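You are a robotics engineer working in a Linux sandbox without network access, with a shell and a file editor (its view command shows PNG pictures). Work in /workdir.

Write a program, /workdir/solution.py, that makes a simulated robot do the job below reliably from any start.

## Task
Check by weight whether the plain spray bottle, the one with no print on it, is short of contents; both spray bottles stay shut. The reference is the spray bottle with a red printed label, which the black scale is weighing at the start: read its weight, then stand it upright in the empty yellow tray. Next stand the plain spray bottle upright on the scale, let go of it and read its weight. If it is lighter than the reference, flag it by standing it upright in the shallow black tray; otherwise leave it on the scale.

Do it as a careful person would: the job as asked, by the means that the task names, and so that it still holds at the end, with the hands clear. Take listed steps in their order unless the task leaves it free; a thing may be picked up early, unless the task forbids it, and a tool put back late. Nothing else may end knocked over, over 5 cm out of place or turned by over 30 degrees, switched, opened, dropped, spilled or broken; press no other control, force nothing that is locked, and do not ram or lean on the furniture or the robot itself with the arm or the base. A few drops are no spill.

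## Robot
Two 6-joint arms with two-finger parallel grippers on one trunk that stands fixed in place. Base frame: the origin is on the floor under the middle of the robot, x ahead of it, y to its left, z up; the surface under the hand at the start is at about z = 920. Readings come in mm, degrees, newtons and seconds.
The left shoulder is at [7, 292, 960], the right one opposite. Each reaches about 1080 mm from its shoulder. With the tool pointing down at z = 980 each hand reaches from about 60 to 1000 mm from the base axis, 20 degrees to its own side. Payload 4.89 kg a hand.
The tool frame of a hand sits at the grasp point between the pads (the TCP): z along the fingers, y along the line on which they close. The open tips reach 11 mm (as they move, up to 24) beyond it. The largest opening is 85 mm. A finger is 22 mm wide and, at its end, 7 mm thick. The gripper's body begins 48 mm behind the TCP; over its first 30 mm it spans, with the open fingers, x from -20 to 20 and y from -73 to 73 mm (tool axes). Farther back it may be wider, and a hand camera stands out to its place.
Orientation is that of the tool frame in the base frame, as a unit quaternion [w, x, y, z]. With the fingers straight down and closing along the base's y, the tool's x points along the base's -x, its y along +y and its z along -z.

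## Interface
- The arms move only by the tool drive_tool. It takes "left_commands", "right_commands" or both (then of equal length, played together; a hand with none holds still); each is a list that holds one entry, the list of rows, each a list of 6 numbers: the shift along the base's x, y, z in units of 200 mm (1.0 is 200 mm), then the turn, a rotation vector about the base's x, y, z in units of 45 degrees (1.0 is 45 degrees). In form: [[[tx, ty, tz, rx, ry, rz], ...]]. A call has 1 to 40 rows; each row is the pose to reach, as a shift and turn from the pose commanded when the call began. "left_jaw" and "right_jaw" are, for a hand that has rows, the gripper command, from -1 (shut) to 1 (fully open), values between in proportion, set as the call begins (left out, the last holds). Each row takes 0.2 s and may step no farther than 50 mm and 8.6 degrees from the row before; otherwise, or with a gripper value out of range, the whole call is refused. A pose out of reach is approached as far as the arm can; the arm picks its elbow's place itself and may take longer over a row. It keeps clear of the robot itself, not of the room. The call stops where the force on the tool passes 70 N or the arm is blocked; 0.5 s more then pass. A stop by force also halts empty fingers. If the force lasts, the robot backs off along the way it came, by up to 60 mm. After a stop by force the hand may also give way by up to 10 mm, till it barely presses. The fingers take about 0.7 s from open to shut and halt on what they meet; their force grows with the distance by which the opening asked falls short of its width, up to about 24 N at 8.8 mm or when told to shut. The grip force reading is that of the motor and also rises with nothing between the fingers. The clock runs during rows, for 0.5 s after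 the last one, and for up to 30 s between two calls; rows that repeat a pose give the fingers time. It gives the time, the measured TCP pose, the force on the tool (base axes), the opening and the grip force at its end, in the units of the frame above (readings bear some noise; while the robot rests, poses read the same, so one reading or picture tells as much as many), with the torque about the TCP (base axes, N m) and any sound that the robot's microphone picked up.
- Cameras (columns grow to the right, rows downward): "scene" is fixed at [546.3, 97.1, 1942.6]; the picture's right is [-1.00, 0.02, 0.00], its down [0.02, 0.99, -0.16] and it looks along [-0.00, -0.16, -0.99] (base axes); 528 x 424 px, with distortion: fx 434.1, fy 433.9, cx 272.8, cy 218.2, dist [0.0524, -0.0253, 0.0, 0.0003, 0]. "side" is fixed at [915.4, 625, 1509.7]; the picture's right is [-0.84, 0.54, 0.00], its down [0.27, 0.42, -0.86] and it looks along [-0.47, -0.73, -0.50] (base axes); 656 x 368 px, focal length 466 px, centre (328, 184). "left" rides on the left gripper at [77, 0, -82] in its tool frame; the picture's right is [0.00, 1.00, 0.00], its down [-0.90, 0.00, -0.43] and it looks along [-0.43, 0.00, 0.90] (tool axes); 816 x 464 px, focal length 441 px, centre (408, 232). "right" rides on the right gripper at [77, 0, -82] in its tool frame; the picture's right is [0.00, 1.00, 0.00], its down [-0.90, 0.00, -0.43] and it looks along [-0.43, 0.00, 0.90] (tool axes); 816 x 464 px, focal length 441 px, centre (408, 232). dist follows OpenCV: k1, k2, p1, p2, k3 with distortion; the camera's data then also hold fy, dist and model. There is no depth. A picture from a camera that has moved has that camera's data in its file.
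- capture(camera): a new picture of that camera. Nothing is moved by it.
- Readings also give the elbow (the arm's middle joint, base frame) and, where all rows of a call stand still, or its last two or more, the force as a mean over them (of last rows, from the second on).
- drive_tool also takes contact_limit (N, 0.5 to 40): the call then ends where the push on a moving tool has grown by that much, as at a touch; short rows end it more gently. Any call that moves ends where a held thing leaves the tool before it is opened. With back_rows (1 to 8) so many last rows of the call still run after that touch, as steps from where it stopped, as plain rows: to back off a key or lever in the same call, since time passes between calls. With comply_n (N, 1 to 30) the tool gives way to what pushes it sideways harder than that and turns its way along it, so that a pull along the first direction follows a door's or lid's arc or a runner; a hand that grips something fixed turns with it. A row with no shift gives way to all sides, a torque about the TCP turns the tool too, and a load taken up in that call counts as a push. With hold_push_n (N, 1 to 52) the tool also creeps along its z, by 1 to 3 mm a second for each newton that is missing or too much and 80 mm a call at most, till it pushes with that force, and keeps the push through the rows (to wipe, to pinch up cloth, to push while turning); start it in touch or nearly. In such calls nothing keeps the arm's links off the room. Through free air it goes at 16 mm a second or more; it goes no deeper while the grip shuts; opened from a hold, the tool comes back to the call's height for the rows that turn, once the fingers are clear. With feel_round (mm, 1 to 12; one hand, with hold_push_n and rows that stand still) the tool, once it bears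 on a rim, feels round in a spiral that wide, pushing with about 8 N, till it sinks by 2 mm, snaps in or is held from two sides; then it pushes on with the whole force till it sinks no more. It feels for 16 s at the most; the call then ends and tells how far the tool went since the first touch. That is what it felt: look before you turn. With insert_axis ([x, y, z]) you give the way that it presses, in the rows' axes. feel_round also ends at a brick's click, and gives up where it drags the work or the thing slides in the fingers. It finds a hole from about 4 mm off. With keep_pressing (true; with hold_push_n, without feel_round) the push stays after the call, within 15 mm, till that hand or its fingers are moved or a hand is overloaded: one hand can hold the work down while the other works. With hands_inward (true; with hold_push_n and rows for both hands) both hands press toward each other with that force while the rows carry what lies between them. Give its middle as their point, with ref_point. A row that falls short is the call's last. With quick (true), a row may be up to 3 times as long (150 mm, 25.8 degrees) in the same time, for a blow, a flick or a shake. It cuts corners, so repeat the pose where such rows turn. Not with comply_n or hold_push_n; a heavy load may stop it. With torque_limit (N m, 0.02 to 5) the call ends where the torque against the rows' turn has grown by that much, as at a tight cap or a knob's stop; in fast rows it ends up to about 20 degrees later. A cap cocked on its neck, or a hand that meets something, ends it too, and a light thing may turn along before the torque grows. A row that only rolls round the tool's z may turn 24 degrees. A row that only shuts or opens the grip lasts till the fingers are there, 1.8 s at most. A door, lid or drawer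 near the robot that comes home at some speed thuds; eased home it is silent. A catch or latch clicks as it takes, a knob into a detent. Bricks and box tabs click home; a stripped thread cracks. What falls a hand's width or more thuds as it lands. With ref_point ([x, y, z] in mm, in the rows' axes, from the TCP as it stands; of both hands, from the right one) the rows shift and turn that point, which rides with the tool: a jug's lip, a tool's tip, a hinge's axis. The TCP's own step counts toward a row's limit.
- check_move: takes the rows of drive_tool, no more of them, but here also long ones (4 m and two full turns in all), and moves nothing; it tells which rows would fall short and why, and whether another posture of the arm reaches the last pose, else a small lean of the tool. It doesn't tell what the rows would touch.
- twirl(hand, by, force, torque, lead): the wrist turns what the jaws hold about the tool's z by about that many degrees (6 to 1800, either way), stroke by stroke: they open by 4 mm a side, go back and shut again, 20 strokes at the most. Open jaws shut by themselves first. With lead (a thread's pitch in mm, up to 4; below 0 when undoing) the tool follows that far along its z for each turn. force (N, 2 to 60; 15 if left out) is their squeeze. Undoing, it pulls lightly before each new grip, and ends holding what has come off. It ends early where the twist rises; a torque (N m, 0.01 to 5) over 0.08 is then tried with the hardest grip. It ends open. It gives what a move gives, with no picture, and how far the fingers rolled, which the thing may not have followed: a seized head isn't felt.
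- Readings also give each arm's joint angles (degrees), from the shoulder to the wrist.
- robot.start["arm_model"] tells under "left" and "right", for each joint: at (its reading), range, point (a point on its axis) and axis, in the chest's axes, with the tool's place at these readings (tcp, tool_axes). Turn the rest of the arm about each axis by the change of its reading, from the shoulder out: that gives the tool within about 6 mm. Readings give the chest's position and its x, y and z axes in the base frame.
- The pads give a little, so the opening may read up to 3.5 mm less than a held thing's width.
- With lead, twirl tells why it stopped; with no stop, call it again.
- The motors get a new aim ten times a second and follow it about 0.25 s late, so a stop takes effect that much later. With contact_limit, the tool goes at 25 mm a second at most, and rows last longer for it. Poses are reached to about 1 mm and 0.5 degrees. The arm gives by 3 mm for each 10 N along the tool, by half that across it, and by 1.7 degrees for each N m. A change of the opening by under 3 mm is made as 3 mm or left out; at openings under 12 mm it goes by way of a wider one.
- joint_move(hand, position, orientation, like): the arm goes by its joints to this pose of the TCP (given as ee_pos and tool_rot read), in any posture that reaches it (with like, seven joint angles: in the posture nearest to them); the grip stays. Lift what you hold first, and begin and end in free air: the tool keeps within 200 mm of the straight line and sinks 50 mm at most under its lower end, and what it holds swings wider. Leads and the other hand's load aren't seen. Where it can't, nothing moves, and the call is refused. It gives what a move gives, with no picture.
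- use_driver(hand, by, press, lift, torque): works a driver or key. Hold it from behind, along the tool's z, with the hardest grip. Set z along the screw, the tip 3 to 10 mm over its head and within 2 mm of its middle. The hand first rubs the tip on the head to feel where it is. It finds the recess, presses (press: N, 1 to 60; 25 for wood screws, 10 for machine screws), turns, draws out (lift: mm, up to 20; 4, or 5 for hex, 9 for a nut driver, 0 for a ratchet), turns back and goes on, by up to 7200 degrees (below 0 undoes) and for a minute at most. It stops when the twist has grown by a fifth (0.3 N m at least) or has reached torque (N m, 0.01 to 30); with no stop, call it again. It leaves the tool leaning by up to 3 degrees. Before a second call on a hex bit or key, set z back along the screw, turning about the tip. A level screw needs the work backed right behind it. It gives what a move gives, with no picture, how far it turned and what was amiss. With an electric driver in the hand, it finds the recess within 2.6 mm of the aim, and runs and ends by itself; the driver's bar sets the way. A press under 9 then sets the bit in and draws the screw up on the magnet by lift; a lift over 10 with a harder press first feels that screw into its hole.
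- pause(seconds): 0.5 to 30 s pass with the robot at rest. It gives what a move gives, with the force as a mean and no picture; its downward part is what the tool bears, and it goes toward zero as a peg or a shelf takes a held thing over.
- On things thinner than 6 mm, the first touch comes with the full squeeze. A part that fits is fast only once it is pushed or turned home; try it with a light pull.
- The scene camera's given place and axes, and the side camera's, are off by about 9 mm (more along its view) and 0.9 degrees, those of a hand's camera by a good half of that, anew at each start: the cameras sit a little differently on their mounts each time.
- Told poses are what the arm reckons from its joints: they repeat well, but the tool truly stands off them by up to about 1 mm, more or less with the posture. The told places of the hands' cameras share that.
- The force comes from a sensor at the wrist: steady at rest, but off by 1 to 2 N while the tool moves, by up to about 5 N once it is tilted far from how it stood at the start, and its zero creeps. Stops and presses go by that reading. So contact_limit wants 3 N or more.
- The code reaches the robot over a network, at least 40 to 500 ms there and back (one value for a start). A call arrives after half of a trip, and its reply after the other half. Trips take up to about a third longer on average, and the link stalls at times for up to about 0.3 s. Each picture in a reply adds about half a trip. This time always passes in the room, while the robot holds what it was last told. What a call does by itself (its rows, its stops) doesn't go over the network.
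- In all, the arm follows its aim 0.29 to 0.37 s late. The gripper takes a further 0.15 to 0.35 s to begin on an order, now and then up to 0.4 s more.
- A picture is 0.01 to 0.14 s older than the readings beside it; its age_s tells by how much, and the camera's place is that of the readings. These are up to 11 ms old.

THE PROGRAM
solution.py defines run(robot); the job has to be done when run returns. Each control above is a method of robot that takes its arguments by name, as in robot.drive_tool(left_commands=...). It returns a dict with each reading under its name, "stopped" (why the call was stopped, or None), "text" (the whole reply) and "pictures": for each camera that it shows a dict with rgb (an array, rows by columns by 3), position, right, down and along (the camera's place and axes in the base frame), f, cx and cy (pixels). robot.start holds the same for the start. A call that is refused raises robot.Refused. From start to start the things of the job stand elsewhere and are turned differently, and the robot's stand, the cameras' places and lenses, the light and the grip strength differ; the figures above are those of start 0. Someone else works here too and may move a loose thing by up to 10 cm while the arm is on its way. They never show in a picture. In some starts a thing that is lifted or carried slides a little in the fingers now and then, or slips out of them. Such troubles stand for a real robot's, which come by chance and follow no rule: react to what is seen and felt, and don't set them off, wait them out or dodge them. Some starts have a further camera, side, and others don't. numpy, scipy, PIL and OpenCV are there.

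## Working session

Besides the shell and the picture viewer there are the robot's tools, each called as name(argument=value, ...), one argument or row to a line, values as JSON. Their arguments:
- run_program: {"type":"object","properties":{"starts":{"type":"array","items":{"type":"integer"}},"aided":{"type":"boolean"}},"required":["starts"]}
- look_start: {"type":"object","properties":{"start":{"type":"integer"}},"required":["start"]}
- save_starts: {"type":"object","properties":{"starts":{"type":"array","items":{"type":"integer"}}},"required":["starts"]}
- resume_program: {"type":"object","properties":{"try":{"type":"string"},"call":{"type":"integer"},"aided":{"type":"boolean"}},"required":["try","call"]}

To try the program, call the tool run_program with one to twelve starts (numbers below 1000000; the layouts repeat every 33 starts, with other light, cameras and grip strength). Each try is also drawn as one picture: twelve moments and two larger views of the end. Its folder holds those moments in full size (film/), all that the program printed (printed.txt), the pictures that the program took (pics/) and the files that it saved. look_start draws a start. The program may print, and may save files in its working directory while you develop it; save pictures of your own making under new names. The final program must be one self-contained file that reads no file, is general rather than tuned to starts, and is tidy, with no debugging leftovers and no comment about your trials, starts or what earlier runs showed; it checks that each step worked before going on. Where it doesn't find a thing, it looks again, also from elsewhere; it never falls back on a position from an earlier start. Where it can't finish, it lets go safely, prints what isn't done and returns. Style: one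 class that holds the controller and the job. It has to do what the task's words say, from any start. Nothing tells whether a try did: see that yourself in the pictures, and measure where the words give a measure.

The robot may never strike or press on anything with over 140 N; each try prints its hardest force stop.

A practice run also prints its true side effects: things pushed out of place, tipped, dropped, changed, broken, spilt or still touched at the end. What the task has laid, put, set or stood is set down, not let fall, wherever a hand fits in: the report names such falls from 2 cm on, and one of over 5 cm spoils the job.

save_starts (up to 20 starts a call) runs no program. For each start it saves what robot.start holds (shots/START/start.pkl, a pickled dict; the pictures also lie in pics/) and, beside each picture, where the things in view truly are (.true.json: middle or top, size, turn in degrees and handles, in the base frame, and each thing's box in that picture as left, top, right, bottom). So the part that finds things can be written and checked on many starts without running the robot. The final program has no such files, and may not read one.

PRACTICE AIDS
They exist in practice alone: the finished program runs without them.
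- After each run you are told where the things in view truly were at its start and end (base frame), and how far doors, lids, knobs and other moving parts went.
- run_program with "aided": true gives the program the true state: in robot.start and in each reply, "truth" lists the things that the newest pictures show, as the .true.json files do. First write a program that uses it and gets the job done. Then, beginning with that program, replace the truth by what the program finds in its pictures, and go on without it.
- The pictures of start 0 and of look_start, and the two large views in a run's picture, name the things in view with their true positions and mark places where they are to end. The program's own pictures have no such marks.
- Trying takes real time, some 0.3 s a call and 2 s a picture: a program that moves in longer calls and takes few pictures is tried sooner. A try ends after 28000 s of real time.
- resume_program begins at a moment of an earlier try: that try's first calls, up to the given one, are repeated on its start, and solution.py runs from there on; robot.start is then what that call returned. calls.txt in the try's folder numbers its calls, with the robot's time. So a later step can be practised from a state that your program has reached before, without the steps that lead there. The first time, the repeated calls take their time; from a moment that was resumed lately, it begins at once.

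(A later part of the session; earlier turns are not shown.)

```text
truly, at the end (base frame, mm): labelled spray bottle middle [464.0, 227.0, 1037.0], turned -37.0 degrees; finished parts tray top [468.0, 229.0, 925.0], turned 122.0 degrees; plain spray bottle middle [511.0, -35.0, 1037.0], turned -66.0 degrees; bench scale pan top [508.0, -230.0, 939.0], turned -90.0 degrees; draining tray top [515.0, -33.0, 925.0], turned 16.0 degrees; plain spray bottle trigger middle [493.0, 5.0, 1172.0], turned to -0.0 degrees (shut 0.0, open 20.0); spray head middle [502.0, -15.0, 1071.0], turned -66.0 degrees; labelled spray bottle trigger middle [429.0, 254.0, 1172.0], turned to -0.0 degrees (shut 0.0, open 20.0); spray head middle [446.0, 241.0, 1071.0], turned -37.0 degrees
truly, parts that move: labelled spray bottle trigger turns from 0 (shut) to 20 (open) degrees: -0 at the start, -0 to -0 on the way, -0 at the end; plain spray bottle trigger turns from 0 (shut) to 20 (open) degrees: -0 at the start, -0 to -0 on the way, -0 at the end; wrapped printer print key slides from 0 (shut) to 2 (open) mm: -0 at the start, -0 to -0 on the way, -0 at the end; wrapped printer hood turns from 0 (shut) to 84 (open) degrees: -0 at the start, -0 to -0 on the way, -0 at the end; wrapped printer arm key slides from 0 (shut) to 2 (open) mm: -0 at the start, -0 to -0 on the way, -0 at the end; wrapped printer confirm key slides from 0 (shut) to 2 (open) mm: -0 at the start, -0 to -0 on the way, -0 at the end; bench scale tare button slides from 0 (shut) to 2 (open) mm: -0 at the start, -0 to -0 on the way, -0 at the end
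The labelled bottle weighs 653 g.
The plain bottle weighs 380 g.
The plain bottle is short of contents.

start 762331: the program ran to its end; ended at 201 s after 135 calls; force stops 0; side effects: none; picture: runs/019_start762331/film.png
truly, at the start (base frame, mm): labelled spray bottle middle [607.0, -176.0, 1049.0], turned -89.0 degrees; finished parts tray top [519.0, 285.0, 925.0], turned 177.0 degrees; plain spray bottle middle [833.0, 16.0, 1034.0], turned -98.0 degrees; bench scale pan top [608.0, -180.0, 939.0], turned -90.0 degrees; draining tray top [609.0, 39.0, 925.0], turned -76.0 degrees; spray head middle [607.0, -153.0, 1083.0], turned -89.0 degrees; labelled spray bottle trigger middle [607.0, -129.0, 1184.0], turned to -0.0 degrees (shut 0.0, open 20.0); stained paper towel middle [602.0, 210.0, 923.0], its own corners [[475.0, 357.0, 922.0], [460.0, 77.0, 923.0], [729.0, 63.0, 923.0], [744.0, 343.0, 923.0]], 100% lying open; finished parts tray middle [519.0, 285.0, 933.0], turned 177.0 degrees; silicone mat middle [618.0, 253.0, 921.0], its own corners [[470.0, 493.0, 921.0], [454.0, 24.0, 921.0], [766.0, 13.0, 921.0], [782.0, 482.0, 921.0]], 100% lying open; draining tray middle [609.0, 39.0, 932.0], turned -76.0 degrees; plain spray bottle trigger middle [839.0, 60.0, 1169.0], turned to -0.0 degrees (shut 0.0, open 20.0); spray head middle [836.0, 38.0, 1068.0], turned -98.0 degrees; bench scale tare button middle [504.0, -235.0, 941.0], slid to -0.0 (shut 0.0, open 2.0); bench scale middle [590.0, -180.0, 930.0], turned -90.0 degrees; silicone mat middle [616.0, -234.0, 921.0], its own corners [[472.0, 21.0, 921.0], [454.0, -478.0, 921.0], [761.0, -487.0, 921.0], [778.0, 9.0, 921.0]], 100% lying open
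truly, at the end (base frame, mm): labelled spray bottle middle [520.0, 277.0, 1037.0], turned -33.0 degrees; finished parts tray top [519.0, 285.0, 925.0], turned 177.0 degrees; plain spray bottle middle [609.0, 30.0, 1037.0], turned -69.0 degrees; bench scale pan top [608.0, -180.0, 939.0], turned -90.0 degrees; draining tray top [609.0, 39.0, 925.0], turned -76.0 degrees; plain spray bottle trigger middle [593.0, 72.0, 1172.0], turned to -0.0 degrees (shut 0.0, open 20.0); spray head middle [601.0, 51.0, 1071.0], turned -69.0 degrees; spray head middle [501.0, 289.0, 1071.0], turned -33.0 degrees; labelled spray bottle trigger middle [483.0, 301.0, 1172.0], turned to -0.0 degrees (shut 0.0, open 20.0)
truly, parts that move: labelled spray bottle trigger turns from 0 (shut) to 20 (open) degrees: -0 at the start, -0 to -0 on the way, -0 at the end; plain spray bottle trigger turns from 0 (shut) to 20 (open) degrees: -0 at the start, -0 to -0 on the way, -0 at the end; bench scale tare button slides from 0 (shut) to 2 (open) mm: -0 at the start, -0 to -0 on the way, -0 at the end; wrapped printer hood turns from 0 (shut) to 84 (open) degrees: -0 at the start, -0 to -0 on the way, -0 at the end; wrapped printer print key slides from 0 (shut) to 2 (open) mm: -0 at the start, -0 to -0 on the way, -0 at the end; wrapped printer arm key slides from 0 (shut) to 2 (open) mm: -0 at the start, -0 to -0 on the way, -0 at the end; wrapped printer confirm key slides from 0 (shut) to 2 (open) mm: -0 at the start, -0 to -0 on the way, -0 at the end
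The labelled bottle weighs 640 g.
The plain bottle weighs 367 g.
The plain bottle is short of contents.

start 963995: the program ran to its end; ended at 171 s after 129 calls; force stops 0; side effects: none; picture: runs/019_start963995/film.png
truly, at the start (base frame, mm): labelled spray bottle middle [508.0, -328.0, 1049.0], turned -90.0 degrees; finished parts tray top [497.0, 172.0, 925.0], turned -164.0 degrees; plain spray bottle middle [733.0, -134.0, 1034.0], turned -98.0 degrees; bench scale pan top [508.0, -330.0, 939.0], turned -90.0 degrees; draining tray top [546.0, -115.0, 925.0], turned 62.0 degrees; spray head middle [508.0, -304.0, 1083.0], turned -90.0 degrees; labelled spray bottle trigger middle [508.0, -280.0, 1184.0], turned to -0.0 degrees (shut 0.0, open 20.0); bench scale tare button middle [404.0, -385.0, 941.0], slid to -0.0 (shut 0.0, open 2.0); bench scale middle [490.0, -330.0, 930.0], turned -90.0 degrees; long paper towel middle [520.0, -382.0, 924.0], its own corners [[390.0, -143.0, 923.0], [368.0, -607.0, 923.0], [653.0, -618.0, 923.0], [674.0, -161.0, 923.0]], 100% lying open; silicone mat middle [516.0, -384.0, 921.0], its own corners [[371.0, -130.0, 921.0], [354.0, -628.0, 921.0], [661.0, -637.0, 921.0], [679.0, -140.0, 921.0]], 100% lying open; wrapped printer print key middle [673.0, -434.0, 993.0], slid to -0.0 (shut 0.0, open 2.0); wrapped printer hood middle [791.0, -352.0, 1316.0], turned to -0.0 degrees (shut 0.0, open 84.0); wrapped printer arm key middle [676.0, -454.0, 993.0], slid to -0.0 (shut 0.0, open 2.0); spray head middle [736.0, -112.0, 1068.0], turned -98.0 degrees; wrapped printer confirm key middle [678.0, -475.0, 993.0], slid to -0.0 (shut 0.0, open 2.0)
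truly, at the end (base frame, mm): labelled spray bottle middle [495.0, 168.0, 1037.0], turned -47.0 degrees; finished parts tray top [498.0, 171.0, 925.0], turned -164.0 degrees; plain spray bottle middle [542.0, -122.0, 1037.0], turned -75.0 degrees; bench scale pan top [508.0, -330.0, 939.0], turned -90.0 degrees; draining tray top [547.0, -117.0, 925.0], turned 62.0 degrees; plain spray bottle trigger middle [531.0, -78.0, 1172.0], turned to -0.0 degrees (shut 0.0, open 20.0); labelled spray bottle trigger middle [465.0, 201.0, 1172.0], turned to -0.0 degrees (shut 0.0, open 20.0); spray head middle [480.0, 184.0, 1071.0], turned -47.0 degrees; spray head middle [537.0, -100.0, 1071.0], turned -75.0 degrees
truly, parts that move: labelled spray bottle trigger turns from 0 (shut) to 20 (open) degrees: -0 at the start, -0 to -0 on the way, -0 at the end; bench scale tare button slides from 0 (shut) to 2 (open) mm: -0 at the start, -0 to -0 on the way, -0 at the end; wrapped printer print key slides from 0 (shut) to 2 (open) mm: -0 at the start, -0 to -0 on the way, -0 at the end; wrapped printer hood turns from 0 (shut) to 84 (open) degrees: -0 at the start, -0 to -0 on the way, -0 at the end; wrapped printer arm key slides from 0 (shut) to 2 (open) mm: -0 at the start, -0 to -0 on the way, -0 at the end; wrapped printer confirm key slides from 0 (shut) to 2 (open) mm: -0 at the start, -0 to -0 on the way, -0 at the end; plain spray bottle trigger turns from 0 (shut) to 20 (open) degrees: -0 at the start, -0 to -0 on the way, -0 at the end
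The labelled bottle weighs 641 g.
The plain bottle weighs 368 g.
The plain bottle is short of contents.
```

```bash
cd /workdir/dev && python slips.py 019; cd ..; grep -l -E 'Trouble|Giving|may not' runs/01[89]_*/printed.txt | wc -l; cmp solution.py runs/019_start963995/solution.py && cmp solution.py runs/018_start728/solution.py && echo same
```

```text
019_start10644  at [ 558 -228] slid -0.0 | at [786 -36] slid  0.2 | at [ 552 -221] slid  0.2
019_start124300 at [ 560 -173] slid  1.5 | at [787  15] slid  0.0 | at [ 552 -173] slid  0.5
019_start14308  at [ 559 -172] slid -0.1 | at [783  16] slid  0.3 | at [ 556 -170] slid  0.3
019_start259969 at [ 458 -276] slid -0.3 | at [685 -85] slid  0.3 | at [ 447 -277] slid  0.6
019_start3315   at [ 609 -325] slid  0.4 | at [ 836 -135] slid  1.0 | at [ 605 -325] slid  0.3
019_start395633 at [ 457 -175] slid  1.0 | at [682  16] slid  0.3 | at [ 459 -168] slid -0.1
019_start50972  at [ 608 -175] slid  0.6 | at [835  15] slid -0.3 | at [ 608 -177] slid  1.2
019_start564297 at [ 509 -225] slid  1.1 | at [733 -33] slid  0.6 | at [ 503 -223] slid  0.6
019_start6980   at [ 558 -173] slid  0.2 | at [784  15] slid 13.8 | at [ 563 -161] slid  0.6
019_start762331 at [ 607 -174] slid  0.2 | at [833  16] slid  0.6 | at [ 606 -178] slid  0.7
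019_start87636  at [ 559 -123] slid -0.4 | at [786  64] slid 16.3 | at [ 560 -113] slid 15.1
019_start963995 at [ 510 -326] slid  0.1 | at [ 733 -133] slid  0.2 | at [ 505 -326] slid  0.8
0
same
```

View /workdir/runs/019_start762331/film.png

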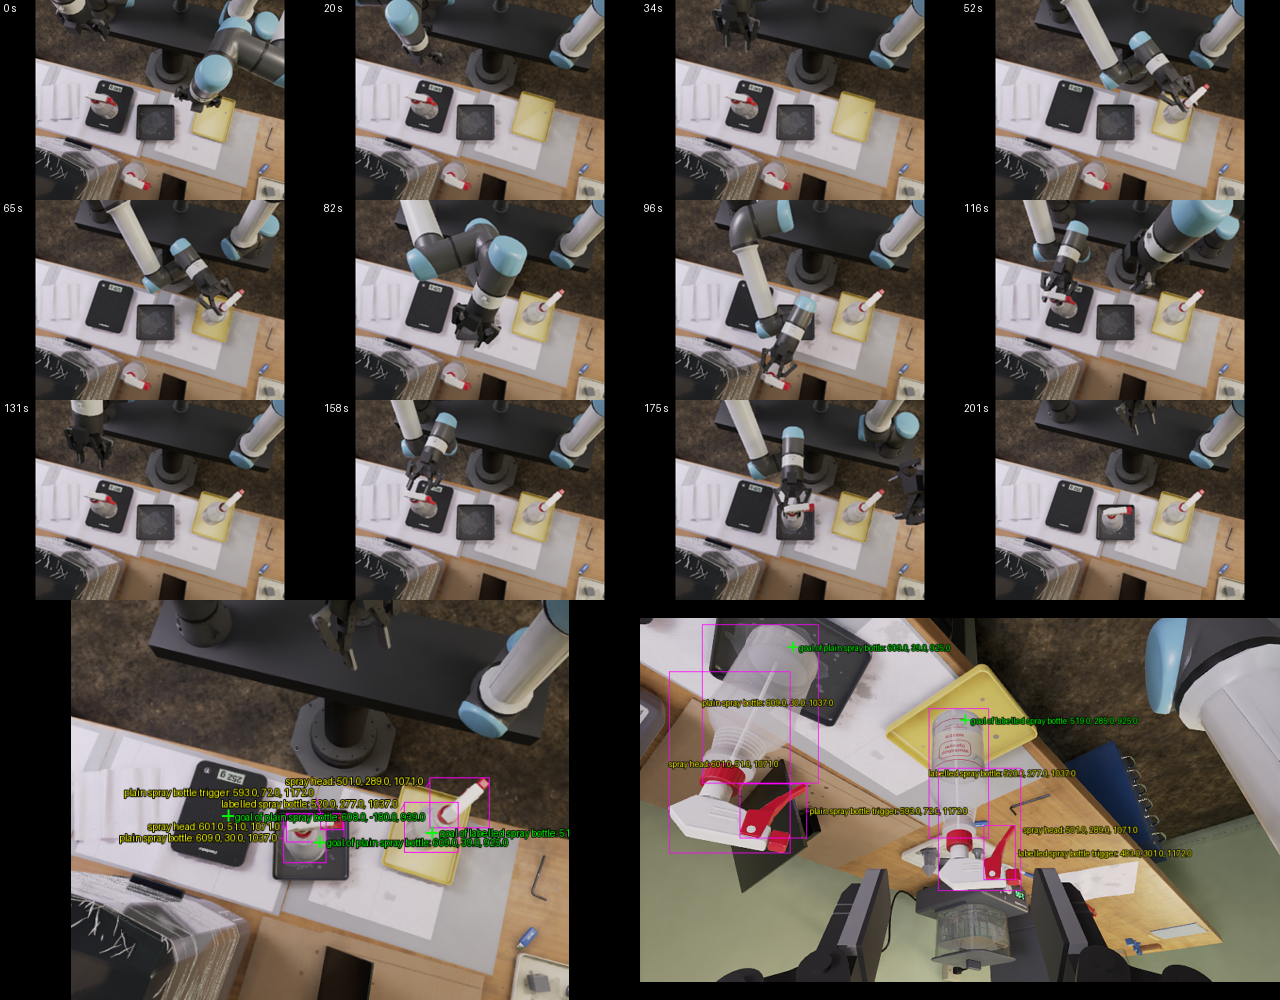

